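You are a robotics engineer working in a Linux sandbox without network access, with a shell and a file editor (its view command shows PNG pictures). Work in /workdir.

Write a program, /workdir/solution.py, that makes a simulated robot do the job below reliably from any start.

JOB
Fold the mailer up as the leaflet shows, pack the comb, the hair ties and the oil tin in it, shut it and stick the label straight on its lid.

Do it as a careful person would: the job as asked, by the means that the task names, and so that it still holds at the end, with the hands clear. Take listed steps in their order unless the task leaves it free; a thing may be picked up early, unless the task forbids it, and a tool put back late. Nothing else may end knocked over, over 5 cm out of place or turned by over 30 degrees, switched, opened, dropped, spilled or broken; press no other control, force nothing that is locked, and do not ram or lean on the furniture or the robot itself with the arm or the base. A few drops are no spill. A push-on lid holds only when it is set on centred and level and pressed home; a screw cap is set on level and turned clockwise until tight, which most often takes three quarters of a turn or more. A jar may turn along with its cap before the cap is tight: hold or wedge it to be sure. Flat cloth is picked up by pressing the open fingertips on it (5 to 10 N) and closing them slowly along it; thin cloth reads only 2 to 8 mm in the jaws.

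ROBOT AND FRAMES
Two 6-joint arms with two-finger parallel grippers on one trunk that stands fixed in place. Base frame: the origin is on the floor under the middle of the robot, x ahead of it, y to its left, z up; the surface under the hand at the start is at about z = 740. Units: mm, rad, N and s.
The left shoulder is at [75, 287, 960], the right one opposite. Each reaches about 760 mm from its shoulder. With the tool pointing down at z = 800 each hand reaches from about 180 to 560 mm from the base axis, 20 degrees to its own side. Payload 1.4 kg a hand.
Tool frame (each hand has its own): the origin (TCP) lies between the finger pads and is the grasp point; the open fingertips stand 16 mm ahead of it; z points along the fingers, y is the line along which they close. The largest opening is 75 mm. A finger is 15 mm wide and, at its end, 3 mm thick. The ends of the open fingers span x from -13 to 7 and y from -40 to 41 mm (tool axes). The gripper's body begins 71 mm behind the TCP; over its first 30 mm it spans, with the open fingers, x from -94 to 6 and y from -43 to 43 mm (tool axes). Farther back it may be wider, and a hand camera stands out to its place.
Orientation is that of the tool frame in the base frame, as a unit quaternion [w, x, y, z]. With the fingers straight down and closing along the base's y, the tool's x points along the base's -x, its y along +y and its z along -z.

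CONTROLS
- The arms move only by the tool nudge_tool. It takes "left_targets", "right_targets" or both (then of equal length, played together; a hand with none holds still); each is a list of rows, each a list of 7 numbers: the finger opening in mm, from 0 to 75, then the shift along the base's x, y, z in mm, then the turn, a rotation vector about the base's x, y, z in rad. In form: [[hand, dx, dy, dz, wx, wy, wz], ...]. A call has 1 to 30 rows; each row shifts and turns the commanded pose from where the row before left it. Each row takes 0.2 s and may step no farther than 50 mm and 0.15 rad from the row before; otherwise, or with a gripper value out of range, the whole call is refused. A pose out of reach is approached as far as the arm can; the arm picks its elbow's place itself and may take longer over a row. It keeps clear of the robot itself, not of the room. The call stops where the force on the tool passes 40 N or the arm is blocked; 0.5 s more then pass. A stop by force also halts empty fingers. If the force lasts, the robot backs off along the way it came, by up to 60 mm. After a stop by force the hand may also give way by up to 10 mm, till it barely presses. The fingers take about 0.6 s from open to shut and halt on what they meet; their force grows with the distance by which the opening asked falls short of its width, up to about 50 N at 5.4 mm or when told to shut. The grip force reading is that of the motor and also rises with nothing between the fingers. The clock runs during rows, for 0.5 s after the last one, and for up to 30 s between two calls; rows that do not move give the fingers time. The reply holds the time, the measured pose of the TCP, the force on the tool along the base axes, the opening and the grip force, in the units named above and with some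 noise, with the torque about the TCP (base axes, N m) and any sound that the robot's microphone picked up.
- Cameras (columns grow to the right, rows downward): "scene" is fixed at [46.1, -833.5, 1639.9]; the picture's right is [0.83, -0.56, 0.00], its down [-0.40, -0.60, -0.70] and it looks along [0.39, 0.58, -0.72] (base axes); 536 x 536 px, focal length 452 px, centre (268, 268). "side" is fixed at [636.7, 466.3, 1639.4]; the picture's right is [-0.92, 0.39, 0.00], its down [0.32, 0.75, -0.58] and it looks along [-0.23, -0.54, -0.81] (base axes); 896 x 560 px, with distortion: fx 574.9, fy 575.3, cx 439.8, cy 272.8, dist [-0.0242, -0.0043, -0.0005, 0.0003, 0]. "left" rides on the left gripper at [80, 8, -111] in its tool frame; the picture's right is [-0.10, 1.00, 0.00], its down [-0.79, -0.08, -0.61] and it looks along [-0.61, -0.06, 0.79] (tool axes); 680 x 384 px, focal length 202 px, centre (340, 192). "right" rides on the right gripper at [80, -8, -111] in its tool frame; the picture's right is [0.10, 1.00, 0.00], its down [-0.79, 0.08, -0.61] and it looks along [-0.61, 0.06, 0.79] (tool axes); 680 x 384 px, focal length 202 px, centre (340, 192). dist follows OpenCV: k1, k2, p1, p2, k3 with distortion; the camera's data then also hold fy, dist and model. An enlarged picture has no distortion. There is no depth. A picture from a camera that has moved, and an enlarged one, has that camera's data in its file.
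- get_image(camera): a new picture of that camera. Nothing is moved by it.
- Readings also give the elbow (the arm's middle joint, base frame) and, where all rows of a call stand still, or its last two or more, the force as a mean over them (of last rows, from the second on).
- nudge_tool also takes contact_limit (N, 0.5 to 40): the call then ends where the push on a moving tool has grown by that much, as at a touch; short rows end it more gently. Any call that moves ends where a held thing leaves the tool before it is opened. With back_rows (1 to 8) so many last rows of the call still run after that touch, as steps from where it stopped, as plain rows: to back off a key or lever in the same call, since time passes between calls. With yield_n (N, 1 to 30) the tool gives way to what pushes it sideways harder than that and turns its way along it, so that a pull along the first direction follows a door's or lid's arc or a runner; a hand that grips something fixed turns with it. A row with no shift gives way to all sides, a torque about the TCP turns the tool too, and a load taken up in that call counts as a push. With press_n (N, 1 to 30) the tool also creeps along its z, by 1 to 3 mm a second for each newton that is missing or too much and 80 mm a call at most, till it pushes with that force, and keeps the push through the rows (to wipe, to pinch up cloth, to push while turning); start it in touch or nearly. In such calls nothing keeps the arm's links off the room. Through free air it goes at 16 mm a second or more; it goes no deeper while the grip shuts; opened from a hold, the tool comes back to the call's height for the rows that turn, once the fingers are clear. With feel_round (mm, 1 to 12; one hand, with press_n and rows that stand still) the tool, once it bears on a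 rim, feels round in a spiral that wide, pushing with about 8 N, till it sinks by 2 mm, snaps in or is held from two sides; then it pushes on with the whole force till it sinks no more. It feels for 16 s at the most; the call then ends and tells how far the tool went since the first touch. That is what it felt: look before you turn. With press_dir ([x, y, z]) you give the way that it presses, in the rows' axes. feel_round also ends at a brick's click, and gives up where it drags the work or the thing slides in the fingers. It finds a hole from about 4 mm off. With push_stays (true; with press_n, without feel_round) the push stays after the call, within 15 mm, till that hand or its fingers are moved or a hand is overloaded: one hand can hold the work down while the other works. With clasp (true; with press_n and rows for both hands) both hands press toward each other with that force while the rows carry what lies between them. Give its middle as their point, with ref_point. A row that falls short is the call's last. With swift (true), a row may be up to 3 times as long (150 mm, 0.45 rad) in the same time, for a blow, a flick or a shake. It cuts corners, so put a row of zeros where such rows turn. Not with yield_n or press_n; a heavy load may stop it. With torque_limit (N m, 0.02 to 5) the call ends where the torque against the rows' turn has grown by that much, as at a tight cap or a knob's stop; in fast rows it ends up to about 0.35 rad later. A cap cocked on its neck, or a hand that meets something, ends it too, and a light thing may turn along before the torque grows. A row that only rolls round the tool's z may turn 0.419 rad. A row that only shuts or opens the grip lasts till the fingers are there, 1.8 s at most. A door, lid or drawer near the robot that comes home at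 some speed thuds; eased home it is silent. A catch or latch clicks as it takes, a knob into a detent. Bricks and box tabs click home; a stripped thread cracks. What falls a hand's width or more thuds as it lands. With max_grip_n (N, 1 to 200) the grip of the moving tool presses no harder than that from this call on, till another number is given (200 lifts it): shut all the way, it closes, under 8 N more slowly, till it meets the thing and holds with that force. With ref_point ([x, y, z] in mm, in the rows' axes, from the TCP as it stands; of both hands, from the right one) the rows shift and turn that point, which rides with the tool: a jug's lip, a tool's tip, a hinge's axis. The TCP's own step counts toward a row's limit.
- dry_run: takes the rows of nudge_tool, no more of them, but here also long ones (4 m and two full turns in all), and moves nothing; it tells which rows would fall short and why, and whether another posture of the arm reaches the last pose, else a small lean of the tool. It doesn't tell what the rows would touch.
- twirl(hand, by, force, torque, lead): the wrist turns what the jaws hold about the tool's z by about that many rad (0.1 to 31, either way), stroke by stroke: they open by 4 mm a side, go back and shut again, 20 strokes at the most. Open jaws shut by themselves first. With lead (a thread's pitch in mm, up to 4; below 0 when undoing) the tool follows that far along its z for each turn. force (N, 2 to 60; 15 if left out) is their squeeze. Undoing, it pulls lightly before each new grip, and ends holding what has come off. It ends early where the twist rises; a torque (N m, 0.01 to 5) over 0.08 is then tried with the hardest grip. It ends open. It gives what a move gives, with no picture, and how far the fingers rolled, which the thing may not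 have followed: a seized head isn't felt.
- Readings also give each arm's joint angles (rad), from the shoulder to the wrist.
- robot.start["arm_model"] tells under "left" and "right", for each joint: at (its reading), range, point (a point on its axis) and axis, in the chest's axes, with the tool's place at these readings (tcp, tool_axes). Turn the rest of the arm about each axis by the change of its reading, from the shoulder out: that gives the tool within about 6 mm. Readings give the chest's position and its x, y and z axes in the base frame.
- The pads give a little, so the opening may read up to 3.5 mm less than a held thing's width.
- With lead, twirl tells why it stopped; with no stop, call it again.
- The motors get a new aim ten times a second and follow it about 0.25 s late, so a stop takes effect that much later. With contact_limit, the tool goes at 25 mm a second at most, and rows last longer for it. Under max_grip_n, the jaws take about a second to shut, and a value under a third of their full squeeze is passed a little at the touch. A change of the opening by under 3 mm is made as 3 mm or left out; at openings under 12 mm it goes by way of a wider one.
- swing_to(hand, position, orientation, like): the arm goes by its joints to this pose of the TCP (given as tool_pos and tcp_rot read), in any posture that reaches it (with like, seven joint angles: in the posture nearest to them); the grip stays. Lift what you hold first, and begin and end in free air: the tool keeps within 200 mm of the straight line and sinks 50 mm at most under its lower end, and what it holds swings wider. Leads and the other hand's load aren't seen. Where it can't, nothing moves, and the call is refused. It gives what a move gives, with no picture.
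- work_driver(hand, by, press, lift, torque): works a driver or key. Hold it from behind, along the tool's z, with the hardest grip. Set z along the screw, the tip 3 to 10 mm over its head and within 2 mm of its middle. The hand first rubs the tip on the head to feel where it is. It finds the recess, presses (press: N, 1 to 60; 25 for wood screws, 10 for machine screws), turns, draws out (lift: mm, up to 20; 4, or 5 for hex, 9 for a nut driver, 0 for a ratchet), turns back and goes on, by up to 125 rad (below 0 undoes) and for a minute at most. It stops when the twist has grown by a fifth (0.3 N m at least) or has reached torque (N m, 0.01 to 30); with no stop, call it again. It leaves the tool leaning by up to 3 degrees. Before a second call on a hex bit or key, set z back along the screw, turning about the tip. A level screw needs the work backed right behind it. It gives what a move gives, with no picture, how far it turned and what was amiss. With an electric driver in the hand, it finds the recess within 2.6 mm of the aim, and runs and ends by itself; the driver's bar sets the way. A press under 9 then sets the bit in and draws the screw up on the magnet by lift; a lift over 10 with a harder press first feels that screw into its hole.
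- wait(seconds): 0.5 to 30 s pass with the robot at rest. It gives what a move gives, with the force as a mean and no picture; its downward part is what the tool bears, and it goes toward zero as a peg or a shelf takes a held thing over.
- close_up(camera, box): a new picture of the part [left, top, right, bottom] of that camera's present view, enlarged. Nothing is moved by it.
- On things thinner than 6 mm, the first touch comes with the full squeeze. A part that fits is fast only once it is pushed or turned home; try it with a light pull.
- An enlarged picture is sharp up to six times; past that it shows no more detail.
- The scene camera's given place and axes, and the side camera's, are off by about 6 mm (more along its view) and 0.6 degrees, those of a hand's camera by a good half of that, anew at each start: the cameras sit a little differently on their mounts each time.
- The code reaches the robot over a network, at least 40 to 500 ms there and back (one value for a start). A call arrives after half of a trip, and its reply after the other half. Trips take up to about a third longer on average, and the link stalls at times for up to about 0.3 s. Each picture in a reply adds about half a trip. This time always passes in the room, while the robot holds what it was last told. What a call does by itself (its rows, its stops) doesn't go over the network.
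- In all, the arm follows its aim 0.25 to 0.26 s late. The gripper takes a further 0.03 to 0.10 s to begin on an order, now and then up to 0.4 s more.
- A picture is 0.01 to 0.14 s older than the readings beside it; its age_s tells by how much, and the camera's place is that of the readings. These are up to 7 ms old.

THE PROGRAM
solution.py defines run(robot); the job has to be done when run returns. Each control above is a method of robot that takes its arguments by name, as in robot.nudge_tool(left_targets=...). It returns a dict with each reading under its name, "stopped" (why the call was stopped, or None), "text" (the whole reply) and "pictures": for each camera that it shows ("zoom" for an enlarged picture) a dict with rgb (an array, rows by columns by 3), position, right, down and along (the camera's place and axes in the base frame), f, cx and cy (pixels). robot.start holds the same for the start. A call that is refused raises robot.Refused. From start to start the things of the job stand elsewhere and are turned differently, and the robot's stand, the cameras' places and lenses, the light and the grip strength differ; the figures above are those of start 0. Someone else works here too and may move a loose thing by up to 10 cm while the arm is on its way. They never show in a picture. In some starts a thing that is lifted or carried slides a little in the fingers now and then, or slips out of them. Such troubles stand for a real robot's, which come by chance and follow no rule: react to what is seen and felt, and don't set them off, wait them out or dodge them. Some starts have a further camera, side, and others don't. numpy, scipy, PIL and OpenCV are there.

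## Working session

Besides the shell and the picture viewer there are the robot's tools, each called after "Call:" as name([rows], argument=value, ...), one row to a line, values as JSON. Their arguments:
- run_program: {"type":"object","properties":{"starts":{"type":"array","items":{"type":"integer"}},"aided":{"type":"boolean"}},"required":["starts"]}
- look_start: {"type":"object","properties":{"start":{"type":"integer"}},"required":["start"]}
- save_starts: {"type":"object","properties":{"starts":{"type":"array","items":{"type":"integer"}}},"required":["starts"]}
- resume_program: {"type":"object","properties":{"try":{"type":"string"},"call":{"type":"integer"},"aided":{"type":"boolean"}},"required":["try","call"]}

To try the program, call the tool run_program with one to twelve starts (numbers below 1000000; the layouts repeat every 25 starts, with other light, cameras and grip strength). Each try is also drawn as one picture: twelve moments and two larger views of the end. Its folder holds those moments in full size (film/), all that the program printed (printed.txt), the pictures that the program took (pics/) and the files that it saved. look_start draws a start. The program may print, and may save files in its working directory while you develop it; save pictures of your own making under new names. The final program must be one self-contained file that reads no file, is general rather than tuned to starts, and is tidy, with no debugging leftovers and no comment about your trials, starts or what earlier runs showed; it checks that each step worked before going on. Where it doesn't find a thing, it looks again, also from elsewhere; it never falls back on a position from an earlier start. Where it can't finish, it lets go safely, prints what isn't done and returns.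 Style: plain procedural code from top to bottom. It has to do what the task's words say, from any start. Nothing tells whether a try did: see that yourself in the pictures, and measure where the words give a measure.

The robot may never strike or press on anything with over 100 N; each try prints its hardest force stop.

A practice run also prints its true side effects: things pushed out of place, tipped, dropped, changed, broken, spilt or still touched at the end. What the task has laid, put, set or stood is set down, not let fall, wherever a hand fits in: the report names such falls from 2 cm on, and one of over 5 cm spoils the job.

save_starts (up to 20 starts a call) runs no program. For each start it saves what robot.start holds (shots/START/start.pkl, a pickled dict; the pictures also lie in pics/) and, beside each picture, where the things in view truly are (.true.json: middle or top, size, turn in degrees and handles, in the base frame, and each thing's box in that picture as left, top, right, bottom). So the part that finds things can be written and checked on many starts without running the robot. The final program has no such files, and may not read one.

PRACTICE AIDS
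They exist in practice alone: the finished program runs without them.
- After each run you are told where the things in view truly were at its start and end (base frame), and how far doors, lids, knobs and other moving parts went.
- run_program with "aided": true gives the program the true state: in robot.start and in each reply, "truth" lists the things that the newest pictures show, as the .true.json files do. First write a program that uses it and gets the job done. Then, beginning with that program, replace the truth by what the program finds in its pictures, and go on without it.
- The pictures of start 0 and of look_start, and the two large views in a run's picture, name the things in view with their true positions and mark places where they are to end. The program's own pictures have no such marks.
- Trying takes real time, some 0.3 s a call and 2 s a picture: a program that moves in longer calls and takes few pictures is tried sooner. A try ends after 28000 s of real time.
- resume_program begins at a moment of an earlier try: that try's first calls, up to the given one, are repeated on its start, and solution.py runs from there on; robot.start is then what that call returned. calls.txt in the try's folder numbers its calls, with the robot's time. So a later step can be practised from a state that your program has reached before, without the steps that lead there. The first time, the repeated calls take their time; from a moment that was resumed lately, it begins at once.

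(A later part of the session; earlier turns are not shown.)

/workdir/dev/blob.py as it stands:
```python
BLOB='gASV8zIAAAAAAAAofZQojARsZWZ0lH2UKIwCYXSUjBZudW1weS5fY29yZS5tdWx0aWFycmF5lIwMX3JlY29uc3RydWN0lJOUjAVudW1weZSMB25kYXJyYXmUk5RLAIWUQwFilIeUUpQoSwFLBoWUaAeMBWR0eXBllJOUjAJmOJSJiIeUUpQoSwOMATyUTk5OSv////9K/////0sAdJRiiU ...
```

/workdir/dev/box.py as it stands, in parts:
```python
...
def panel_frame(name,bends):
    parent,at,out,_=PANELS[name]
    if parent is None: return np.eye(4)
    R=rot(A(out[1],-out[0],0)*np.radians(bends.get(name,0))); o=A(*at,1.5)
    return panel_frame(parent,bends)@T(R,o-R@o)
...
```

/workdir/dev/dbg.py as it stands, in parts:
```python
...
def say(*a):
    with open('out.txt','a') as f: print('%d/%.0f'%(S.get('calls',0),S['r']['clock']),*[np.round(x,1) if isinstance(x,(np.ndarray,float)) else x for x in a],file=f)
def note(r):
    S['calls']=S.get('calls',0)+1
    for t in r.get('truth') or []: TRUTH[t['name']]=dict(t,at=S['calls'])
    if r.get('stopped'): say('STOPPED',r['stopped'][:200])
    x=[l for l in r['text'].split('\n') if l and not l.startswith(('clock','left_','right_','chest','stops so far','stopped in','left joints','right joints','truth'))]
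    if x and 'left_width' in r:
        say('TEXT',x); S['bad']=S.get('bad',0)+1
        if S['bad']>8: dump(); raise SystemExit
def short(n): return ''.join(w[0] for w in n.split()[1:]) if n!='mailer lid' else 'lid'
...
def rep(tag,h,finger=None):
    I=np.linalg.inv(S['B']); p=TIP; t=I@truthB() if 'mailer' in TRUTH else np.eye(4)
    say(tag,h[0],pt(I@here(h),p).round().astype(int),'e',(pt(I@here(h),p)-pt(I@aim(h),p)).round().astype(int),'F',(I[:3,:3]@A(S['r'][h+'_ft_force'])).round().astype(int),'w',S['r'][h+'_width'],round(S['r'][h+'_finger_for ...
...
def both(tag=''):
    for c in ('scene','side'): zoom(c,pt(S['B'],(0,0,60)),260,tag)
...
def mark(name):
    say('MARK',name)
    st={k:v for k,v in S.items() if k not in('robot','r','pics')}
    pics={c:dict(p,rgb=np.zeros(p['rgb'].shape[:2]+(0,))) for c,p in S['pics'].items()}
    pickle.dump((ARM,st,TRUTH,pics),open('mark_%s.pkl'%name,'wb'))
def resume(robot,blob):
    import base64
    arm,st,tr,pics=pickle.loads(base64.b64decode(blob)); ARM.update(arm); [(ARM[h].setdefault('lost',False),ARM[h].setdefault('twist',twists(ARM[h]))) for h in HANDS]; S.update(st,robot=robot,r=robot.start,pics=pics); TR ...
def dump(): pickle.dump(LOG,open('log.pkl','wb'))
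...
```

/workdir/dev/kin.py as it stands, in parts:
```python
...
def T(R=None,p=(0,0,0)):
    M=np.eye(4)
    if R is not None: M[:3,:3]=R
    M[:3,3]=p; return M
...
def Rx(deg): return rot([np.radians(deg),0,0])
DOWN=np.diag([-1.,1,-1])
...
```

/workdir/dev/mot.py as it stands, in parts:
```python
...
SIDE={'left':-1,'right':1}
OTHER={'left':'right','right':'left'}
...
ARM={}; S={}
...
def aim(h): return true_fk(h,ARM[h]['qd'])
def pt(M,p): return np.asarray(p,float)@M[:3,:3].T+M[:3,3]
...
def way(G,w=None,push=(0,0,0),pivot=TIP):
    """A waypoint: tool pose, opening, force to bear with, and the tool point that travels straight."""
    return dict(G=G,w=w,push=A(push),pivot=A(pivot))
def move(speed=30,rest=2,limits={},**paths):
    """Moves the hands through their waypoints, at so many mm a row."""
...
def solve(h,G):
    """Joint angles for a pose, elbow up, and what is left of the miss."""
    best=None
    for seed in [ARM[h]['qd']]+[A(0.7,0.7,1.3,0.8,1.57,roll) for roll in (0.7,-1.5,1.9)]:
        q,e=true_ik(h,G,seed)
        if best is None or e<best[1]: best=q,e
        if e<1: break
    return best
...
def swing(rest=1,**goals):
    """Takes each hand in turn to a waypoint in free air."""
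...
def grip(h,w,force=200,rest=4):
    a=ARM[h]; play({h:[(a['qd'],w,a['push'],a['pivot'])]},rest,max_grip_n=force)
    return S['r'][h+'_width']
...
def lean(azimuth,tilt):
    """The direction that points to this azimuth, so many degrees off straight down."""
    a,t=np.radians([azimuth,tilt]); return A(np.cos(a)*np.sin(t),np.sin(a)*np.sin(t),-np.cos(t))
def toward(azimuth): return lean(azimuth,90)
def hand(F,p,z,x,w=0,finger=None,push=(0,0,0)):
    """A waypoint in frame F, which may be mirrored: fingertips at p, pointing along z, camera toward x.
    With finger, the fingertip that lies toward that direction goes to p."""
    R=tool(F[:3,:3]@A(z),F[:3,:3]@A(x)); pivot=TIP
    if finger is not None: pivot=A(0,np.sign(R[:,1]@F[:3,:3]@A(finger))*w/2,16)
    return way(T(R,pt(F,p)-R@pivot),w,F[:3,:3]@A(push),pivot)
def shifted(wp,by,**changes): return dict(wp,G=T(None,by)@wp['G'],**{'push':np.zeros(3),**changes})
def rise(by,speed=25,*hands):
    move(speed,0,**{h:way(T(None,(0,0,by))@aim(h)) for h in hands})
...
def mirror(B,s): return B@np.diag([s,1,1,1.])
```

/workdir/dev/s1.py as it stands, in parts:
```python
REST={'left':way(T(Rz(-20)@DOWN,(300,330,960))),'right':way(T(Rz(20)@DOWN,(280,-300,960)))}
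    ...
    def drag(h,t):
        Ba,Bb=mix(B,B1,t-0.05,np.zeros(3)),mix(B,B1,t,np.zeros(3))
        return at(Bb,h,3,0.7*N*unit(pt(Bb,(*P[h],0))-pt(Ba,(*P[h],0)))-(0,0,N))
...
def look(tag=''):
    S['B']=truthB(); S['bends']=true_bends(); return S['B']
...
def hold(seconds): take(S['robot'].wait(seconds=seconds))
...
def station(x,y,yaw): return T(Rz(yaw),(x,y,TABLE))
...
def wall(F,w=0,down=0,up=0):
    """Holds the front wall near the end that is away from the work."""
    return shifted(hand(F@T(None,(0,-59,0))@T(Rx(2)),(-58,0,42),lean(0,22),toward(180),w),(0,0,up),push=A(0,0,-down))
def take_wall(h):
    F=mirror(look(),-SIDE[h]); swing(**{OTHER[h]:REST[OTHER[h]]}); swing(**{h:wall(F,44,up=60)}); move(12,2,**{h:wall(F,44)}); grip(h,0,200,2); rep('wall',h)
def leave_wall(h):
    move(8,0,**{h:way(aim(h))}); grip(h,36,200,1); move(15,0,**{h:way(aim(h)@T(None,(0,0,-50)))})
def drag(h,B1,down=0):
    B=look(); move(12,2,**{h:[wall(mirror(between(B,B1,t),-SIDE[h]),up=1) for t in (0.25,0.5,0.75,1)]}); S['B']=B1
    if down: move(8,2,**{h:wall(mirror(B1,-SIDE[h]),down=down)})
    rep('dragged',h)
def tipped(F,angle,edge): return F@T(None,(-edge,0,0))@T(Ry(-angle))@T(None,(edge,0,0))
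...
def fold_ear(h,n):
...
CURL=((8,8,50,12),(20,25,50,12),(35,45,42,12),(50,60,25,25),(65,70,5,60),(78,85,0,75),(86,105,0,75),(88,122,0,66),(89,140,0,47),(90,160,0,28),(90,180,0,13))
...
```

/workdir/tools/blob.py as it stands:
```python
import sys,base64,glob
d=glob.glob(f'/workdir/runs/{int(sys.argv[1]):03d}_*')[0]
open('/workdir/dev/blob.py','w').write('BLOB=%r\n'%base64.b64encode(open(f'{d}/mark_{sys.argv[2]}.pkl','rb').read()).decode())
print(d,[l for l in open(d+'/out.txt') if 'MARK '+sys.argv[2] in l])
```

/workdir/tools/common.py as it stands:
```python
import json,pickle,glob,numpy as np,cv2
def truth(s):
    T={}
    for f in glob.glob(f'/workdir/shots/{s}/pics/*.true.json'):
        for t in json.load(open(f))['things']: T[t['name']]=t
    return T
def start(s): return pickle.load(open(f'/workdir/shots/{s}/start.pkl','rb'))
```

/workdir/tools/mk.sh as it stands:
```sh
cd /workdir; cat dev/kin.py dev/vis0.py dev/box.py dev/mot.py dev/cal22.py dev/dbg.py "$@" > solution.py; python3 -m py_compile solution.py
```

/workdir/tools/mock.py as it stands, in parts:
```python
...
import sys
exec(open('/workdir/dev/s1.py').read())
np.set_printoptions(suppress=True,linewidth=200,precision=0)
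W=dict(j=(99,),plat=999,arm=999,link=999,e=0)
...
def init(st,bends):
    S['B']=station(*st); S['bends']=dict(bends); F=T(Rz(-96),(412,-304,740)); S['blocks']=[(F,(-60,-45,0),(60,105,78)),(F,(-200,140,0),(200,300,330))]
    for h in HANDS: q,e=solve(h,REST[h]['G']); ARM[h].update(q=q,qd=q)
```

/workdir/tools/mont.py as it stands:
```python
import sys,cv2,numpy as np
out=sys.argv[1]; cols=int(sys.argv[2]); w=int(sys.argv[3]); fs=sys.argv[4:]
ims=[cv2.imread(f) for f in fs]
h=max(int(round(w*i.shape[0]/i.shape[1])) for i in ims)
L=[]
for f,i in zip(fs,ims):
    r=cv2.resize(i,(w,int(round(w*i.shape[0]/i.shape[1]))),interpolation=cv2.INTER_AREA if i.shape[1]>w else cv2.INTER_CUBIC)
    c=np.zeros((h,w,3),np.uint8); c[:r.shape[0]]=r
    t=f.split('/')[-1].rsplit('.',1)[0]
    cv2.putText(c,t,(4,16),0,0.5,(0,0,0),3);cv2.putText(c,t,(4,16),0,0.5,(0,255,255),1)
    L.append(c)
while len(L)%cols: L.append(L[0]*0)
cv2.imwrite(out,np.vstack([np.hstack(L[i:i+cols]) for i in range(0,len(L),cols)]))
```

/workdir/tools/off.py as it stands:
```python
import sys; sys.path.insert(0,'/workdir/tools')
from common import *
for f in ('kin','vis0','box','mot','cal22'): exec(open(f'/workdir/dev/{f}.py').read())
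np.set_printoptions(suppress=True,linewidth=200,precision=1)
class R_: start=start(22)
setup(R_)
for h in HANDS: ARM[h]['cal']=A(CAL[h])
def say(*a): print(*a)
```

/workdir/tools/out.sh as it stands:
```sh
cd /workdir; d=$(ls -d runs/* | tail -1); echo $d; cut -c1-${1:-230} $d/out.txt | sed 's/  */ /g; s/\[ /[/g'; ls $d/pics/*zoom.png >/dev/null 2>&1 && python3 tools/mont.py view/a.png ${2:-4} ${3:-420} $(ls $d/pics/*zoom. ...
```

```bash
cd /workdir; tools/out.sh 260 4 420
```

```text
runs/055_start22
170/458 a r [80 -20 46] e [3 0 -2] F [3 -2 0] w 44.6 1 o [1 3 -1] B [2 0 1] bw=89 fw=88 lbe=-10 llw=10 rbe=90 rfe=89 riw=70 row=89 rwt=60
171/460 w32 z48 r [82 -19 45] e [-2 1 -3] F [-2 2 1] w 30.8 1 o [1 3 -1] B [-5 -1 0] fw=87 lbe=-10 llw=10 rbe=90 rfe=90 riw=77 row=90 rwt=65
172/462 w29 z41 r [85 -21 35] e [-1 -1 -6] F [0 0 4] w 27.7 1 o [1 3 -1] B [-5 -1 1] fw=87 lbe=-10 llw=10 rbe=89 rfe=89 riw=79 row=88 rwt=74
173/463 w26 z34 r [86 -21 28] e [-1 -1 -6] F [0 0 3] w 25.0 1 o [1 3 -1] B [-5 -1 1] fw=87 lbe=-10 llw=10 rbe=89 rfe=89 riw=82 row=89 rwt=78
174/465 w23 z28 r [88 -23 21] e [-1 -3 -7] F [-1 0 4] w 22.1 1 o [1 3 -1] B [-4 -2 1] bw=89 fw=87 lbe=-10 llw=10 rbe=90 rfe=89 riw=84 row=89 rwt=82
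175/466 w20 z23 r [90 -23 18] e [0 -3 -5] F [-2 0 8] w 20.0 5 o [1 3 0] B [-3 -2 1] bw=88 fw=87 lbe=-10 llw=10 rbe=90 rfe=90 riw=87 row=89 rwt=81
176/468 w17 z19 r [89 -23 17] e [-2 -3 -2] F [-1 -1 10] w 17.5 8 o [0 3 0] B [-4 -2 0] bw=89 fw=87 lbe=-10 llw=10 rbe=90 rfe=90 riw=96 row=90 rwt=75
177/470 STOPPED stopped in row 4 (right hand): the held thing left the tool; the commanded pose is now the measured one
178/471 w14 z15 r [89 -21 17] e [-4 -1 2] F [-2 1 5] w 13.3 5 o [1 1 1] B [-6 -1 0] bw=90 fw=87 lbe=-10 llw=10 rbe=90 rfe=90 riw=105 row=90 rwt=70
179/473 w14 z12 r [90 -22 15] e [-3 -2 3] F [-1 -1 10] w 13.3 5 o [1 1 1] B [-6 -1 0] bw=90 fw=87 lbe=-10 llw=10 rbe=90 rfe=90 riw=105 row=90 rwt=70
180/475 light r [90 -22 13] e [-5 -2 5] F [0 -2 9] w 13.3 5 o [1 0 0] B [-6 -1 0] bw=90 fw=87 lbe=-10 llw=10 rbe=90 rfe=90 riw=105 row=90 rwt=70
181/476 14 r [90 -21 13] e [-5 -1 5] F [0 -1 8] w 13.3 5 o [1 0 1] B [-6 -1 0] bw=90 fw=87 lbe=-10 llw=10 rbe=90 rfe=90 riw=105 row=90 rwt=70
182/478 squeezed r [91 -21 12] e [-4 -1 4] F [-1 -1 10] w 8.5 57 o [0 1 1] B [-7 -1 0] bw=90 fw=87 lbe=-10 llw=10 rbe=90 rfe=90 riw=104 row=90 rwt=77
184/481 open r [96 -21 14] e [1 -1 0] F [0 1 -2] w 30.4 0 o [0 0 1] B [-1 0 1] bw=90 fw=87 lbe=-10 llw=9 rbe=90 rfe=90 riw=104 row=90 rwt=76
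185/485 open r [96 -21 15] e [1 -1 1] F [0 0 -2] w 30.4 0 o [0 0 1] B [-1 0 1] bw=90 fw=87 lbe=-10 llw=9 rbe=90 rfe=90 riw=104 row=90 rwt=76
187/488 off r [93 -17 105] e [-2 3 1] F [1 0 -1] w 74.5 0 o [0 -1 1] B [-1 -1 1] fw=87 lbe=-10 llw=9 rbe=90 rfe=90 riw=104 row=90 rwt=76
188/497 later r [95 -19 107] e [0 1 3] F [0 -1 -1] w 74.5 0 o [0 -1 1] B [-1 -1 1] fw=87 lbe=-10 llw=9 rbe=90 rfe=90 riw=104 row=90 rwt=76
190/497 MARK G
```

```bash
cd /workdir
grep -n -i "click\|sound\|heard" runs/055_start22/calls.txt runs/055_start22/printed.txt | head; tail -5 runs/055_start22/calls.txt | cut -c1-300
python3 tools/blob.py 55 G
python3 - <<'E'
s=open('/workdir/dev/dbg.py').read()
s=s.replace("    x=[l for l in r['text']","    for l in r['text'].split('\\n'):\n        if re.search('click|sound|heard|thud',l): say('SOUND',l[:200],[k for k in r if 'sound' in k])\n    x=[l for l in r['text']")
open('/workdir/dev/dbg.py','w').write(s)
E
cat > dev/e13.py <<'E'
def steps():
    h='right'; o=OTHER[h]; F=mirror(look(),SIDE[h])
    def top(z,f=0,x=91): return hand(F,(x,-15,z),Rx(22)@lean(180,35),toward(-90),0,push=(0,0,-f))
    swing(**{h:top(95)}); move(8,2,**{h:top(76)}); rep('over',h); move(3,2,**{h:top(70,1)}); rep('on',h)
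    for f in (3,6,10,15,20): move(3,2,**{h:top(68,f)}); rep('press %d'%f,h)
    hold(5); rep('held',h); move(8,1,**{h:[top(70),top(110)]}); rep('off',h); hold(5); rep('later',h)
    move(10,0,**{o:way(T(None,(60,0,0))@aim(o))}); swing(**REST); rep('rest',h)
    both(); mark('H')
def run(robot):
    resume(robot,BLOB); steps(); dump()
E
tools/mk.sh dev/blob.py dev/s1.py dev/e13.py
```

```text
186 486.6 s nudge_tool
187 488.5 s nudge_tool
188 497.2 s wait
189 497.4 s close_up
190 497.7 s close_up
/workdir/runs/055_start22 ['190/497 MARK G\n']
```

Call:
resume_program(try="055_start22", call=190, aided=true)

```text
start 22: the program ran to its end; ended at 540 s after 16 calls; force stops 0; side effects: none; picture: runs/056_start22/film.png
truly, at the start (base frame, mm): mailer middle [313.0, -4.0, 741.0], turned -68.0 degrees; comb middle [619.0, 320.0, 748.0], turned 14.0 degrees; mailer inside top [317.0, -2.0, 743.0], turned -68.0 degrees; hair ties middle [435.0, 397.0, 748.0], turned 43.0 degrees; oil tin middle [360.0, 240.0, 749.0], turned -49.0 degrees; label middle [412.0, -304.0, 815.0], turned -96.0 degrees; mailer front wall middle [228.0, -37.0, 741.0], turned to 0.0 degrees (shut 90.0, open 0.0); mailer left inner wall middle [239.0, 184.0, 741.0], turned to 0.0 degrees (shut 90.0, open 0.0); mailer left back ear middle [352.0, 142.0, 741.0], turned to 0.0 degrees (shut 90.0, open 0.0); mailer left wall top middle [252.0, 152.0, 741.0], turned to 0.0 degrees (shut 90.0, open 0.0); mailer right front ear middle [274.0, -149.0, 741.0], turned to -0.0 degrees (shut 90.0, open 0.0); mailer left outer wall middle [265.0, 118.0, 741.0], turned to -0.0 degrees (shut 90.0, open 0.0); mailer left front ear middle [185.0, 76.0, 741.0], turned to -0.0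 degrees (shut 90.0, open 0.0); mailer right outer wall middle [362.0, -125.0, 741.0], turned to -0.0 degrees (shut 90.0, open 0.0); mailer left lid wing middle [442.0, 167.0, 741.0], turned to 0.0 degrees (shut 90.0, open 0.0); mailer back wall middle [399.0, 30.0, 741.0], turned to -0.0 degrees (shut 90.0, open 0.0)
truly, at the end (base frame, mm): mailer middle [356.0, 131.0, 741.0], turned -89.0 degrees; comb middle [494.0, 479.0, 748.0], turned 19.0 degrees; mailer inside top [360.0, 131.0, 743.0], turned -89.0 degrees; hair ties middle [332.0, 512.0, 748.0], turned 29.0 degrees; oil tin middle [222.0, 462.0, 749.0], turned -8.0 degrees; label middle [412.0, -304.0, 815.0], turned -96.0 degrees; mailer left lid wing middle [409.0, 242.0, 864.0], turned to 9.4 degrees (shut 90.0, open 0.0); mailer left front ear middle [290.0, 250.0, 772.0], turned to -9.8 degrees (shut 90.0, open 0.0); mailer tuck flap middle [414.0, 131.0, 950.0], turned to 0.0 degrees (shut 90.0, open 0.0); mailer left inner wall middle [354.0, 333.0, 742.0], turned to 0.2 degrees (shut 90.0, open 0.0); mailer left wall top middle [354.0, 297.0, 742.0], turned to 0.2 degrees (shut 90.0, open 0.0); mailer left back ear middle [418.0, 252.0, 773.0], turned to -9.5 degrees (shut 90.0, open 0.0); mailer left outer wall middle [355.0, 261.0, 742.0], turned to 0.2 degrees (shut 90.0, open 0.0); mailer lid middle [415.0, 131.0, 864.0], turned to 1.1 degrees (shut 90.0, open 0.0); label feeder middle [454.0, -308.0, 777.0], turned -96.0 degrees; mailer front wall middle [296.0, 130.0, 774.0], turned to 88.0 degrees (shut 90.0, open 0.0)
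truly, parts that move: mailer front wall turns from 90 (shut) to 0 (open) degrees: 0 at the start, 0 to 88 on the way, 88 at the end; mailer left inner wall turns from 90 (shut) to 0 (open) degrees: 0 at the start, 0 to 0.2 on the way, 0.2 at the end; mailer left back ear turns from 90 (shut) to 0 (open) degrees: 0 at the start, -9.5 to 0 on the way, -9.5 at the end; mailer left wall top turns from 90 (shut) to 0 (open) degrees: 0 at the start, 0 to 0.2 on the way, 0.2 at the end; mailer right front ear turns from 90 (shut) to 0 (open) degrees: -0 at the start, -0 to 90 on the way, 89.5 at the end; mailer left outer wall turns from 90 (shut) to 0 (open) degrees: -0 at the start, -0 to 0.2 on the way, 0.2 at the end; mailer left front ear turns from 90 (shut) to 0 (open) degrees: -0 at the start, -9.8 to -0 on the way, -9.8 at the end; mailer right outer wall turns from 90 (shut) to 0 (open) degrees: -0 at the start, -0 to 90.4 on the way, 89.6 at the end
```

```bash
cd /workdir; tools/out.sh 260 2 700
```

```text
runs/056_start22
192/504 over r [91 -15 75] e [0 0 -1] F [1 0 2] w 0.0 44 o [0 -1 2] B [0 0 0] fw=87 lbe=-10 llw=9 rbe=90 rfe=90 riw=104 row=90 rwt=76
193/506 on r [91 -16 69] e [0 -1 -1] F [0 1 2] w 0.0 44 o [0 -1 2] B [0 0 0] fw=87 lbe=-10 llw=9 rbe=90 rfe=90 riw=104 row=90 rwt=76
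194/507 press 3 r [90 -16 67] e [-1 -1 -1] F [0 0 5] w 0.0 45 o [0 -2 2] B [0 0 0] fw=87 lbe=-10 llw=9 rbe=90 rfe=90 riw=102 row=90 rwt=77
195/508 SOUND heard: click, click []
195/508 TEXT ['heard: click, click']
195/508 press 6 r [91 -15 66] e [0 0 -2] F [-1 0 8] w 0.0 44 o [0 -2 2] B [0 0 0] fw=88 lbe=-10 llw=9 rbe=90 rfe=90 riw=99 row=90 rwt=81
196/510 press 10 r [90 -16 65] e [-1 -1 -3] F [0 -1 12] w 0.0 43 o [0 -2 2] B [0 0 0] fw=88 lbe=-10 llw=9 rbe=90 rfe=90 riw=99 row=90 rwt=81
197/511 press 15 r [92 -16 63] e [1 -1 -5] F [1 -1 16] w 0.0 43 o [0 -2 2] B [0 0 0] fw=88 lbe=-10 llw=9 rbe=90 rfe=90 riw=94 row=90 rwt=85
198/513 press 20 r [94 -18 60] e [3 -3 -8] F [2 -2 21] w 0.0 44 o [0 -2 2] B [0 0 0] fw=88 lbe=-10 llw=9 rbe=90 rfe=90 riw=86 row=90 rwt=94
199/518 held r [94 -18 59] e [3 -3 -9] F [0 -1 21] w 0.0 44 o [0 -2 2] B [0 0 0] fw=88 lbe=-10 llw=9 rbe=90 rfe=90 riw=86 row=90 rwt=94
200/521 off r [90 -15 111] e [-1 0 1] F [0 -1 -2] w 0.0 44 o [0 -2 2] B [2 -2 0] fw=88 lbe=-10 llw=9 rbe=90 rfe=90 riw=86 row=90 rwt=93
201/527 later r [91 -16 111] e [0 0 1] F [-1 1 -1] w 0.0 44 o [0 -2 2] B [2 -2 0] lbe=-10 llw=9 rbe=90 rfe=90 riw=86 row=90 rwt=93
204/540 rest r [437 -97 204] e [-1 1 0] F [-1 1 -1] w 0.0 44 o [1 1 1] B [2 -2 0] fw=88 lbe=-10 lfe=-10 llw=9
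206/540 MARK H
```

View /workdir/view/a.png

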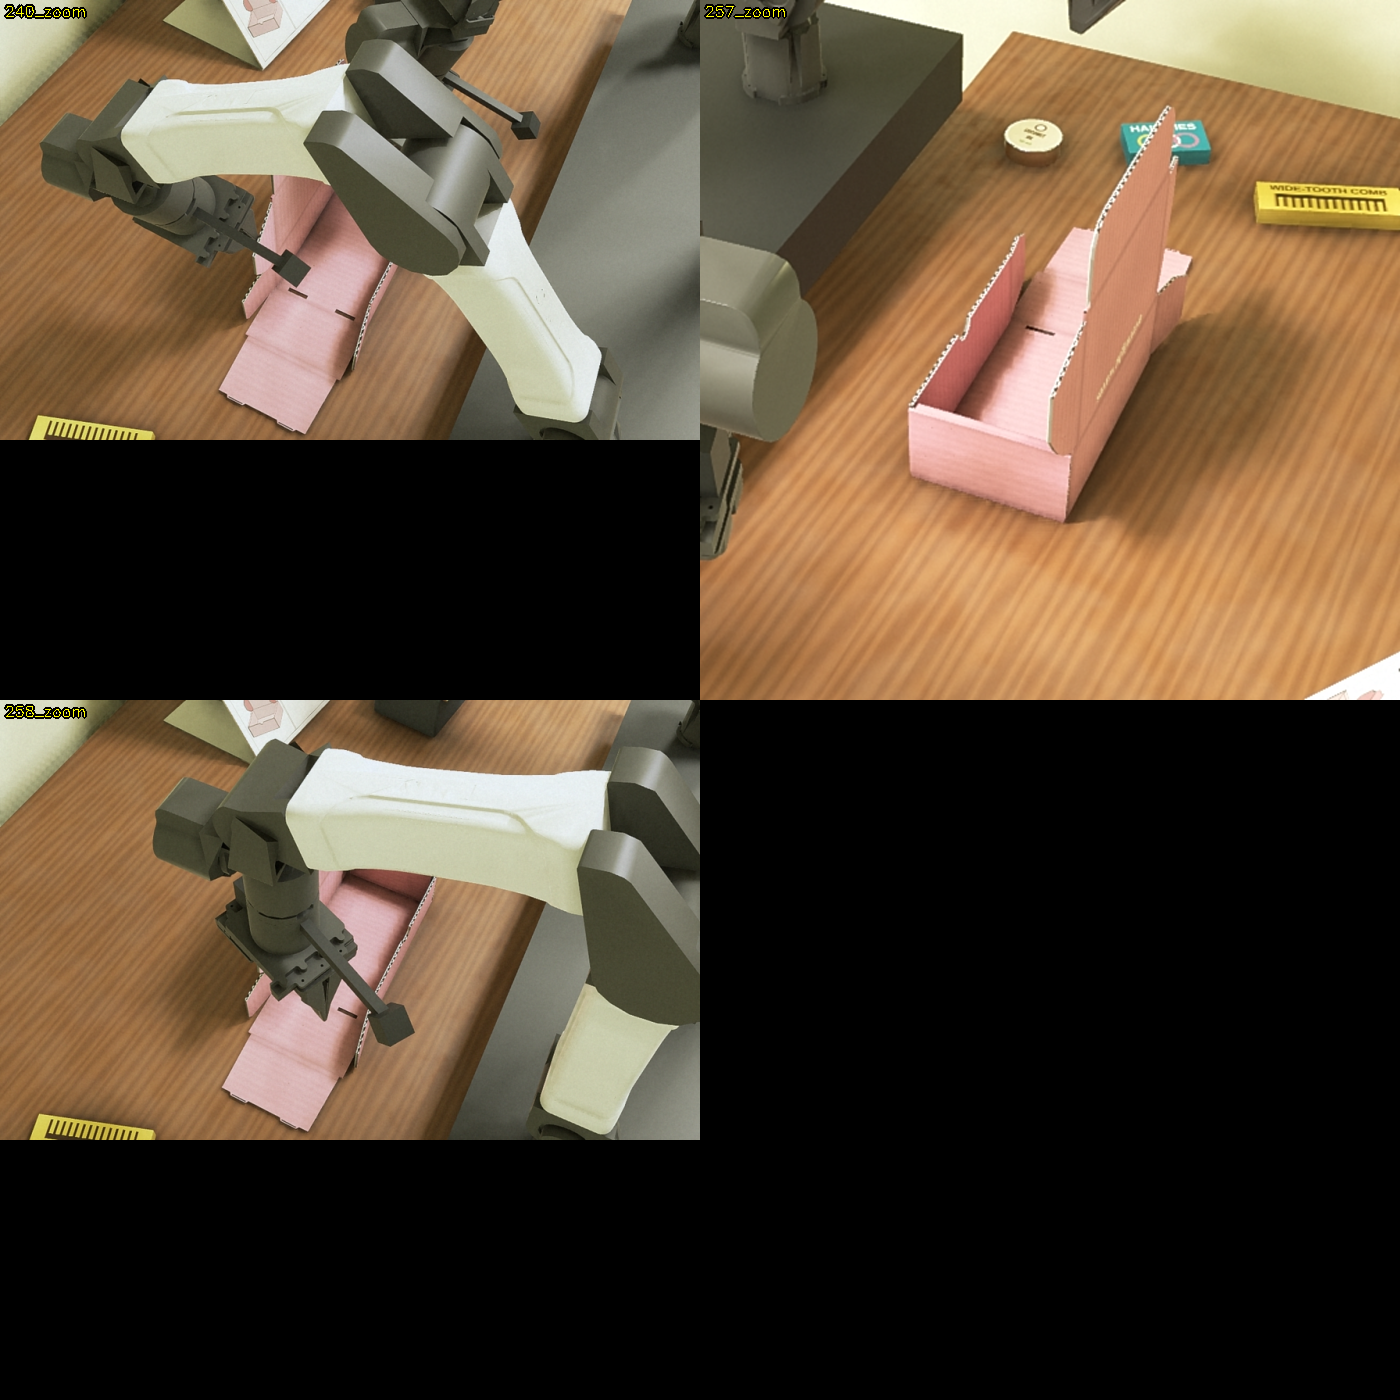

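```bash
cd /workdir
python3 - <<'E'
s=open('/workdir/dev/s1.py').read()
i=s.index('CURL=')
s=s[:i]+'''CURL=((8,8,50,12),(20,25,50,12),(35,45,42,12),(50,60,25,25),(65,70,5,60),(78,85,0,75),(86,105,0,75),(88,122,0,66))
def roll_side(h,first):
    o=OTHER[h]; F=mirror(look(),SIDE[h]); R=Rx(20)
    def f(a,b,t,w):
        bends={('outer',1):a,('top',1):b/2,('inner',1):b/2}; M=panel_frame(('inner',1),bends)
        return hand(F,pt(M,(218,-20,-2)),R@lean(180,t),R@toward(-90),w,(-1,0,1),M[:3,2]*min(2.5,b/50))
    move(8,1,**{o:wall(tipped(F,8.5,100))}); rep('tipped',o)
    g=f(*CURL[0]); swing(**{h:shifted(g,F[:3,0]*35+(0,0,40))}); move(12,2,**{h:[shifted(g,F[:3,0]*30),g]}); rep('under',h)
    move(8,1,**{o:wall(F,down=12)}); rep('down',h); F=mirror(look(),SIDE[h])
    for k in CURL[1:]: move(6,1,**{h:f(*k)}); rep('curl %d %d'%k[:2],h)
    mark('L'+h[0]); lock_side(h,first)
def lock_side(h,first):
    o=OTHER[h]; F=mirror(S['B'],SIDE[h]); R=Rx(20)
    def lid(y): return hand(F,(-116,y,135),lean(0,25),toward(-90))
    def f(w,z,down=4): return hand(F,(100,-20,z),R@lean(0,0),R@toward(-90),w,(1,0,0),(0,0,-down))
    if first: leave_wall(o); look(); swing(**{o:lid(125)}); move(8,1,**{o:[lid(70),lid(55)]}); rep('nudged',o)
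    F=mirror(look(),SIDE[h]); move(5,1,**{h:f(45,48,0)}); rep('a',h)
    for w,z in ((32,48),(29,41),(26,34),(23,28),(20,23),(17,19),(14,15),(14,9)): move(2,1,**{h:f(w,z)}); rep('w%d z%d'%(w,z),h)
    for _ in range(2): grip(h,0,200,3); rep('squeezed',h); grip(h,14,200,2); rep('eased',h)
    move(3,1,**{h:f(14,14,0)}); grip(h,30,200,2); rep('open',h); rise(75,15,h); S['bends'].update({(n,SIDE[h]):90 for n in ('outer','top','inner')})
    press_side(h)
    if first: move(10,0,**{o:lid(110)})
    else: leave_wall(o)
def press_side(h):
    F=mirror(look(),SIDE[h])
    def top(z,f=0): return hand(F,(91,-15,z),Rx(22)@lean(180,35),toward(-90),0,push=(0,0,-f))
    move(15,0,**{h:top(95)}); move(8,2,**{h:top(76)}); move(3,2,**{h:[top(70,1),top(68,17)]}); rep('pressed',h); hold(2)
    move(8,1,**{h:[top(70),top(110)]}); rep('off',h)
'''
open('/workdir/dev/s1.py','w').write(s)
E
cat > dev/e13.py <<'E'
def steps():
    take_wall('right'); drag('right',station(358,-45,-72),14); fold_ear('left','back'); swing(left=REST['left']); mark('I')
    drag('right',station(362,-45,-88),14); fold_ear('left','front'); mark('J')
    roll_side('left',False); swing(**REST); both(); mark('K')
def run(robot):
    resume(robot,BLOB); steps(); dump()
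E
cat > tools/t14.py <<'E'
from mock import *
import mock
mock.shot=lambda *a:0
init((356,132,-90),{'front':87,'back':88,('back ear',1):88,('front ear',1):88,('outer',1):90,('top',1):90,('inner',1):90})
S['r']['text']=''
exec(open('/workdir/dev/e13.py').read()); steps()
E
cd tools; python3 t14.py
```

```text
wall         r [ 55.  37.  99.  28.  79. -31.] j(17, 'r', 4) plat 89 arm 130 link 57 motor/flap
dragged      r [ 29.  20. 126.  31.  69. -75.] j(43, 'r', 6) plat 90 arm 144 link 27 cam/block
IK short left 48.889879417139035 [401. 147. 768.] [   6.   38.  137.  -15.   28. -116.]
```

```bash
cd /workdir/tools; cat > t16.py <<'E'
from mock import *
import mock,io,contextlib
mock.say=lambda *a:0
res=[]
def rep2(tag,h,*a): pass
mock.rep=rep2
def trial(st,fn):
    init(st,{'front':87,'back':88,('back ear',1):88,('front ear',1):88,('outer',1):90,('top',1):90,('inner',1):90})
    F=mirror(S['B'],-1); q,e=solve('right',wall(F)['G']); ARM['right'].update(q=q,qd=q,w=3)
    def sw(rest=1,**g):
        for h,goal in g.items():
            q,e=solve(h,goal['G'])
            if e>3: raise SystemExit
            ARM[h].update(q=q,qd=q)
    mock.swing=sw; W.update(j=(99,),plat=999,arm=999,link=999)
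    try: fn()
    except SystemExit: return 'X'
    return '%s p%d a%d l%d %s'%(W['j'],W['plat'],W['arm'],W['link'],W['what'])
for name,fn in (('back',lambda:fold_ear('left','back')),('front',lambda:fold_ear('left','front')),('side',lambda:roll_side('left',False))):
  for x in (360,385):
    for y in (-60,-90):
        for yaw in (-75,-85,-95,-105): print(name,x,y,yaw,trial((x,y,yaw),fn))
E
python3 t16.py
```

```text
back 360 -60 -75 X
back 360 -60 -85 X
back 360 -60 -95 X
back 360 -60 -105 X
back 360 -90 -75 X
back 360 -90 -85 X
back 360 -90 -95 X
back 360 -90 -105 X
back 385 -60 -75 X
back 385 -60 -85 X
back 385 -60 -95 X
back 385 -60 -105 X
back 385 -90 -75 X
back 385 -90 -85 X
back 385 -90 -95 X
back 385 -90 -105 X
front 360 -60 -75 (17, 'l', 3) p-10 a40 l24 motor/flap
front 360 -60 -85 (16, 'l', 3) p23 a39 l17 motor/flap
front 360 -60 -95 (20, 'l', 3) p53 a38 l10 motor/('wing', -1)
front 360 -60 -105 (29, 'l', 3) p81 a38 l-2 motor/('wing', -1)
front 360 -90 -75 (23, 'l', 3) p-10 a40 l27 motor/flap
front 360 -90 -85 (21, 'l', 3) p23 a39 l18 motor/flap
front 360 -90 -95 (24, 'l', 3) p53 a38 l14 motor/('wing', -1)
front 360 -90 -105 (32, 'l', 3) p81 a38 l1 motor/('wing', -1)
front 385 -60 -75 (20, 'l', 3) p14 a40 l23 motor/flap
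front 385 -60 -85 (20, 'l', 3) p48 a39 l16 motor/flap
front 385 -60 -95 (25, 'l', 3) p78 a38 l7 motor/('wing', -1)
front 385 -60 -105 (34, 'l', 6) p105 a38 l-4 motor/('wing', -1)
front 385 -90 -75 (25, 'l', 3) p13 a40 l25 motor/flap
front 385 -90 -85 (25, 'l', 3) p48 a39 l17 motor/flap
front 385 -90 -95 (29, 'l', 3) p78 a38 l11 motor/('wing', -1)
front 385 -90 -105 (37, 'l', 3) p105 a38 l-1 motor/('wing', -1)
side 360 -60 -75 (9, 'l', 3) p-22 a23 l13 cam/block
side 360 -60 -85 (27, 'l', 3) p24 a16 l35 motor/flap
side 360 -60 -95 (33, 'r', 3) p45 a16 l26 motor/flap
side 360 -60 -105 (30, 'r', 3) p66 a24 l19 motor/flap
side 360 -90 -75 (8, 'l', 3) p-22 a25 l12 cam/block
side 360 -90 -85 (26, 'l', 3) p24 a19 l34 cam/block
side 360 -90 -95 (31, 'r', 3) p44 a17 l28 motor/flap
side 360 -90 -105 (27, 'r', 3) p66 a22 l21 motor/flap
side 385 -60 -75 (15, 'l', 3) p-8 a26 l11 cam/block
side 385 -60 -85 (33, 'l', 3) p49 a20 l19 cam/block
side 385 -60 -95 (36, 'l', 5) p70 a20 l24 motor/flap
side 385 -60 -105 (35, 'l', 5) p91 a24 l18 motor/flap
side 385 -90 -75 (13, 'l', 3) p-8 a25 l11 cam/block
side 385 -90 -85 (32, 'l', 3) p49 a23 l17 cam/block
side 385 -90 -95 (36, 'l', 5) p69 a21 l26 motor/flap
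side 385 -90 -105 (32, 'r', 3) p91 a24 l19 motor/flap
```

```bash
cd /workdir/tools; python3 - <<'E'
s=open('t16.py').read()
s=s[:s.index('for name,fn in')]+'''
if __name__=='__main__':
  for x in (360,385,410):
    for y in (-60,-90):
        for yaw in (-70,-62,-54,-46): print(x,y,yaw,trial((x,y,yaw),lambda:fold_ear('left','back')))
'''
open('t16.py','w').write(s)
E
python3 t16.py
```

```text
360 -60 -70 X
360 -60 -62 X
360 -60 -54 X
360 -60 -46 X
360 -90 -70 (11, 'l', 4) p36 a32 l3 cam/table
360 -90 -62 (5, 'l', 4) p22 a33 l3 cam/table
360 -90 -54 X
360 -90 -46 X
385 -60 -70 X
385 -60 -62 (6, 'l', 4) p30 a33 l3 cam/table
385 -60 -54 (2, 'l', 4) p21 a34 l3 cam/table
385 -60 -46 X
385 -90 -70 (9, 'l', 6) p51 a33 l2 cam/table
385 -90 -62 (10, 'l', 4) p32 a33 l3 cam/table
385 -90 -54 (3, 'l', 4) p22 a34 l4 cam/table
385 -90 -46 X
410 -60 -70 X
410 -60 -62 (12, 'l', 4) p45 a33 l2 cam/table
410 -60 -54 (7, 'l', 4) p29 a34 l3 cam/table
410 -60 -46 X
410 -90 -70 (7, 'l', 6) p70 a33 l2 cam/table
410 -90 -62 (15, 'l', 4) p46 a33 l2 cam/table
410 -90 -54 (10, 'l', 4) p30 a34 l3 cam/table
410 -90 -46 (2, 'l', 4) p20 a35 l4 cam/table
```

```bash
cd /workdir/tools; cat t13.py; cat geo.py | head -50
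```

```text
from plan import *
import plan as PL, sys
h='right'; s=1; B=station(*eval(sys.argv[1])); F=mirror(B,s)
W={'front':90,'back':84}
an=chk('left',hand(F,(-58,-59,42),lean(0,22),toward(180),0),B,W,skip=('front',))
def R_(az,t,roll): 
    z=lean(az,t); x0=unit(np.cross(z,np.cross(z,[0,0,1]))); return z,rot(z*np.radians(roll))@x0
def ear(a,r=42,u=22): return on(('back ear',1),{**W,('back ear',1):a},95+r,59+u,-2.5)
skip=[n for n in PANELS if n not in ('lid',('wing',1),'back')]
C=[]
AS=(-20,5,25,45,65,85,105,125,143)
for a in AS:
    res=[]
    for az in range(120,211,10):
      for t in (44,50,56,62,68):
        for roll in range(-105,1,15):
            z,x=R_(az,t,roll); wp=hand(F,ear(a),z,x); G=wp['G']; H=hand_pts(0,h); H=H[H[:,4]>=18]; P=H[:,:3]@G[:3,:3].T+G[:3,3]
            need=np.clip(H[:,4]*0.35,3,22)
            c=min(((boxd(P,B,{**W,'back':b},skip)-H[:,3])/need).min() for b in ((78,84,92) if a<90 else (80,88)))
            need=np.clip(H[:,4]*0.25,3,12)
            c2=((boxd(P,B,{**W,('back ear',1):max(a,0),('front ear',1):-10},('lid',('wing',1),'back'))-H[:,3])/need).min(); c3=((P[:,2]-743-H[:,3])/need).min()
            c=min(c,c2,c3)
            if c<0.2: continue
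            r=chk(h,wp,B,W,an['P'])
            if r['e']<1: res.append((min(c,r['jm']/14,r['arm']/35,r['plat']/42,1.3),az,t,roll,r['q'],(round(c,2),r['j'],r['jm'],r['arm'],r['plat'])))
    C.append(res)
gain=lambda c: A([-(1.3-x[0])**2*3 for x in c]); V=gain(C[0]); back=[]
for c0,c1 in zip(C,C[1:]):
    D=np.linalg.norm(A([x[4] for x in c1])[:,None]-A([x[4] for x in c0])[None],axis=2); M=V[None]-1.5*(D**2+0.3*D); back.append(M.argmax(1)); V=M.max(1)+gain(c1)
i=V.argmax(); idx=[i]
for b in back[::-1]: idx.append(b[idx[-1]])
for a,c,i in zip(AS,C,idx[::-1]): x=c[i]; print(a,'%.2f'%x[0],x[1:4],np.degrees(x[4]),x[5])
import sys; sys.path.insert(0,'/workdir/tools')
from common import *
for f in ('kin','vis0','box'): exec(open(f'/workdir/dev/{f}.py').read())
np.set_printoptions(suppress=True,linewidth=200,precision=0)
ST=start(22); ARMS={h:make_arm(ST,h) for h in('left','right')}
def hand_pts(w,h):
    P=[]
    for d in (0,6,11,18,25,33,42,50,58,64):
        t=np.interp(d,[0,11,25,42,64],[2.5,4,8,17,31]); x0=np.interp(d,[0,45,55,66],[-5,-43,-58,-94])
        for s in(1,-1):
            for x in np.linspace(x0,6,2+int((6-x0)/15)):
                for y in (0,t): P.append((x,s*min(w/2+y,max(43,w/2+8)),16-d,0,d))
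    for x in np.linspace(-94,6,6):
        for y in np.linspace(-45,45,5):
            for z in(-52,-85): P.append((x,y,z,0,16-z))
    for z in range(-95,-190,-18): P.append((-44,0,z,31,16-z))
    for x in range(-10,70,12): P.append((x,0,-115,6,130))
    P.append((82,8 if h=='left' else -8,-116,19,130))
    return A(P)
def arm_pts(h,q,w):
    M,P,X=fk(ARMS[h],q,True); H=hand_pts(w,h); out=[np.c_[H[:,:3]@M[:3,:3].T+M[:3,3],H[:,3:]]]
    c=(M@[-44,0,-166.6,1])[:3]; u=X[4]*np.sign(X[4]@(P[4]-c))
    L=[(*(c+u*k),34,200) for k in(45,62)]+[(*(P[3]+(c+u*40-P[3])*k),34,250) for k in(0,.4)]
    L+=[(*(P[2]+(P[3]-P[2])*k),32,300) for k in np.linspace(0,1,8)]+[(*(P[1]+(P[2]-P[1])*k),36,400) for k in np.linspace(.3,1,6)]
    return np.vstack(out+[A(L)])
GRID={}
for n,(_,_,_,poly) in PANELS.items():
    m=np.ones((1000,1000),np.uint8); cv2.fillPoly(m,[np.int32(np.round(poly+500))],0); GRID[n]=cv2.distanceTransform(m,cv2.DIST_L2,5)
def d_box(P,B,bends,dmin=15,skip=()):
    P=P[P[:,4]>=dmin]; best=(999,None,0)
    for n in PANELS:
        if n in skip: continue
        M=B@panel_frame(n,bends); L=(P[:,:3]-M[:3,3])@M[:3,:3]; i=np.clip(np.int32(np.round(L[:,:2]+500)),0,999)
        d=np.hypot(GRID[n][i[:,1],i[:,0]],L[:,2]-1.5)-1.5-P[:,3]; k=d.argmin()
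        if d[k]<best[0]: best=(round(float(d[k])),n,int(P[k,4]))
    return best
def d_plat(P):
    P=P[P[:,4]<400]; e=np.maximum(np.c_[P[:,0]-157,P[:,2]-845],0); return (np.linalg.norm(e,axis=1)-P[:,3]).min()
def d_arms(P,Q): return (np.linalg.norm(P[:,None,:3]-Q[None,:,:3],axis=2)-P[:,None,3]-Q[None,:,3]).min()
def solve(h,G,q=None):
    a=ARMS[h]; s=1 if h=='right' else -1; best=None
    seeds=[q] if q is not None else []
    seeds+=[A(0.7,0.7,1.3,0.8,1.57,j6) for j6 in(0.7,-1.5,1.9)]
    for q0 in seeds:
        q1,e=ik(a,G,q0,0,0.0)
        if best is None or e<best[1]: best=(q1,e)
        if e<1: break
    q1,e=best; m=np.degrees(np.minimum(q1-a['lo'],a['hi']-q1))
    return q1,e,m
def tool(z,x):
```

```bash
cd /workdir/tools; cat plan.py | head -20; sed -e "s/h='right'; s=1;/h='left'; s=-1;/; s/an=chk('left'/an=chk('right'/; s/(78,84,92) if a<90 else (80,88)/(85,91)/; s/range(-105,1,15)/range(-75,46,15)/; s/(44,50,56,62,68)/(38,44,50,56,62,68)/; s/'back':84/'back':88/" t13.py > t17.py
sed -i "s/skip=\[n for n in PANELS if n not in ('lid',('wing',1),'back')\]/skip=[n for n in PANELS if n not in ('lid',('wing',-1),'back')]/; s/{\*\*W,('back ear',1):max(a,0),('front ear',1):-10},('lid',('wing',1),'back')/{**W,('back ear',-1):max(a,0),('front ear',-1):-10},('lid',('wing',-1),'back')/" t17.py
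for st in 370,-80,-75 370,-80,-88; do (python3 t17.py $st > /tmp/dp_$st.txt 2>&1 &) ; done; sleep 100; tail -n 12 /tmp/dp_*
```

```text
from geo import *
def sh(r): return '(e%d j%d:%d %s t%d p%d a%d)'%(r['e'],r['j'],r['jm'],str(r['box']).replace("'",""),r['tab'],r['plat'],r['arm'])
def boxd(P,B,bends,skip=()):
    d=np.full(P.shape[:-1],999.)
    for n in PANELS:
        if n in skip: continue
        M=B@panel_frame(n,bends); L=(P-M[:3,3])@M[:3,:3]; i=np.clip(np.int32(np.round(L[...,:2]+500)),0,999)
        d=np.minimum(d,np.hypot(GRID[n][i[...,1],i[...,0]],L[...,2]-1.5)-1.5)
    return d
def cands(h,F,B,p,bends,w,finger,other,grid,skip=(),keep=260):
    W=[hand(F,p,lean(a,t),toward(c),w,finger) for a,t,c in grid]; G=A([x['G'] for x in W]); H=hand_pts(w,h); H=H[H[:,4]>=11]
    P=np.einsum('gij,pj->gpi',G[:,:3,:3],H[:,:3])+G[:,None,:3,3]; need=np.clip(H[:,4]*0.3,3,14)
    s=((boxd(P,B,bends,skip)-H[:,3])/need).min(1)
    s=np.minimum(s,((P[...,2]-740-H[:,3])/need).min(1))
    s=np.minimum(s,(np.hypot(np.maximum(P[...,0]-157,0),np.maximum(P[...,2]-845,0))-H[:,3]).min(1)/42)
    out=[]; q=None; n=0
    order=np.argsort(-np.minimum(s,1.2)+np.random.rand(len(s))*0.01)
    for i in order:
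        if s[i]<-0.3 or len(out)>=keep or n>keep*4: break
        n+=1; a=ARMS[h]; g=G[i]; az=np.arctan2(g[1,3]-a['pt'][0][1],g[0,3]-a['pt'][0][0])
==> /tmp/dp_370,-80,-75.txt <==
-20 0.66 (180, 56, 45) [ 15.  39. 124. -20.  44.   1.] (np.float64(0.66), 5, 42, 178, 147)
5 0.60 (180, 62, 45) [ 14.  39. 132. -34.  40.   5.] (np.float64(0.6), 5, 38, 181, 128)
25 0.65 (160, 62, 45) [ 21.  38. 148. -64.  60.  27.] (np.float64(0.65), 4, 24, 169, 76)
45 0.67 (140, 62, 45) [ 34.  39. 155. -77.  89.  44.] (np.float64(0.67), 4, 11, 148, 43)
65 0.71 (130, 62, 45) [ 43.  39. 155. -74. 106.  54.] (np.float64(0.71), 4, 14, 130, 32)
85 0.73 (120, 56, 45) [ 50.  32. 148. -50. 118.  66.] (np.float64(0.73), 3, 27, 104, 31)
105 0.83 (120, 56, 45) [ 51.  33. 145. -48. 119.  67.] (np.float64(0.94), 3, 30, 92, 35)
125 0.72 (120, 56, 45) [ 51.  34. 141. -45. 119.  67.] (np.float64(0.72), 3, 34, 80, 43)
143 0.69 (120, 62, 45) [ 52.  39. 141. -57. 122.  64.] (np.float64(0.69), 4, 31, 77, 53)

==> /tmp/dp_370,-80,-88.txt <==
-20 0.66 (180, 56, 45) [ 15.  48. 101.   8.  38. -16.] (np.float64(0.66), 5, 36, 178, 210)
5 0.60 (180, 62, 45) [ 13.  47. 109.  -2.  32. -15.] (np.float64(0.6), 5, 30, 181, 192)
25 0.65 (160, 62, 45) [ 17.  41. 132. -42.  46.  14.] (np.float64(0.65), 3, 43, 169, 132)
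45 0.67 (140, 62, 45) [ 25.  39. 146. -65.  70.  34.] (np.float64(0.67), 4, 23, 149, 86)
65 0.71 (130, 62, 45) [ 32.  39. 149. -70.  85.  42.] (np.float64(0.71), 4, 18, 130, 66)
85 1.00 (120, 56, 30) [ 42.  33. 145. -52. 101.  38.] (np.float64(1.0), 3, 30, 100, 59)
105 0.96 (120, 56, 30) [ 44.  33. 142. -50. 103.  39.] (np.float64(0.96), 3, 33, 86, 59)
125 0.72 (120, 56, 45) [ 43.  36. 140. -51. 103.  54.] (np.float64(0.72), 3, 35, 80, 62)
143 0.69 (120, 62, 45) [ 44.  41. 140. -62. 104.  53.] (np.float64(0.69), 4, 26, 77, 69)
```

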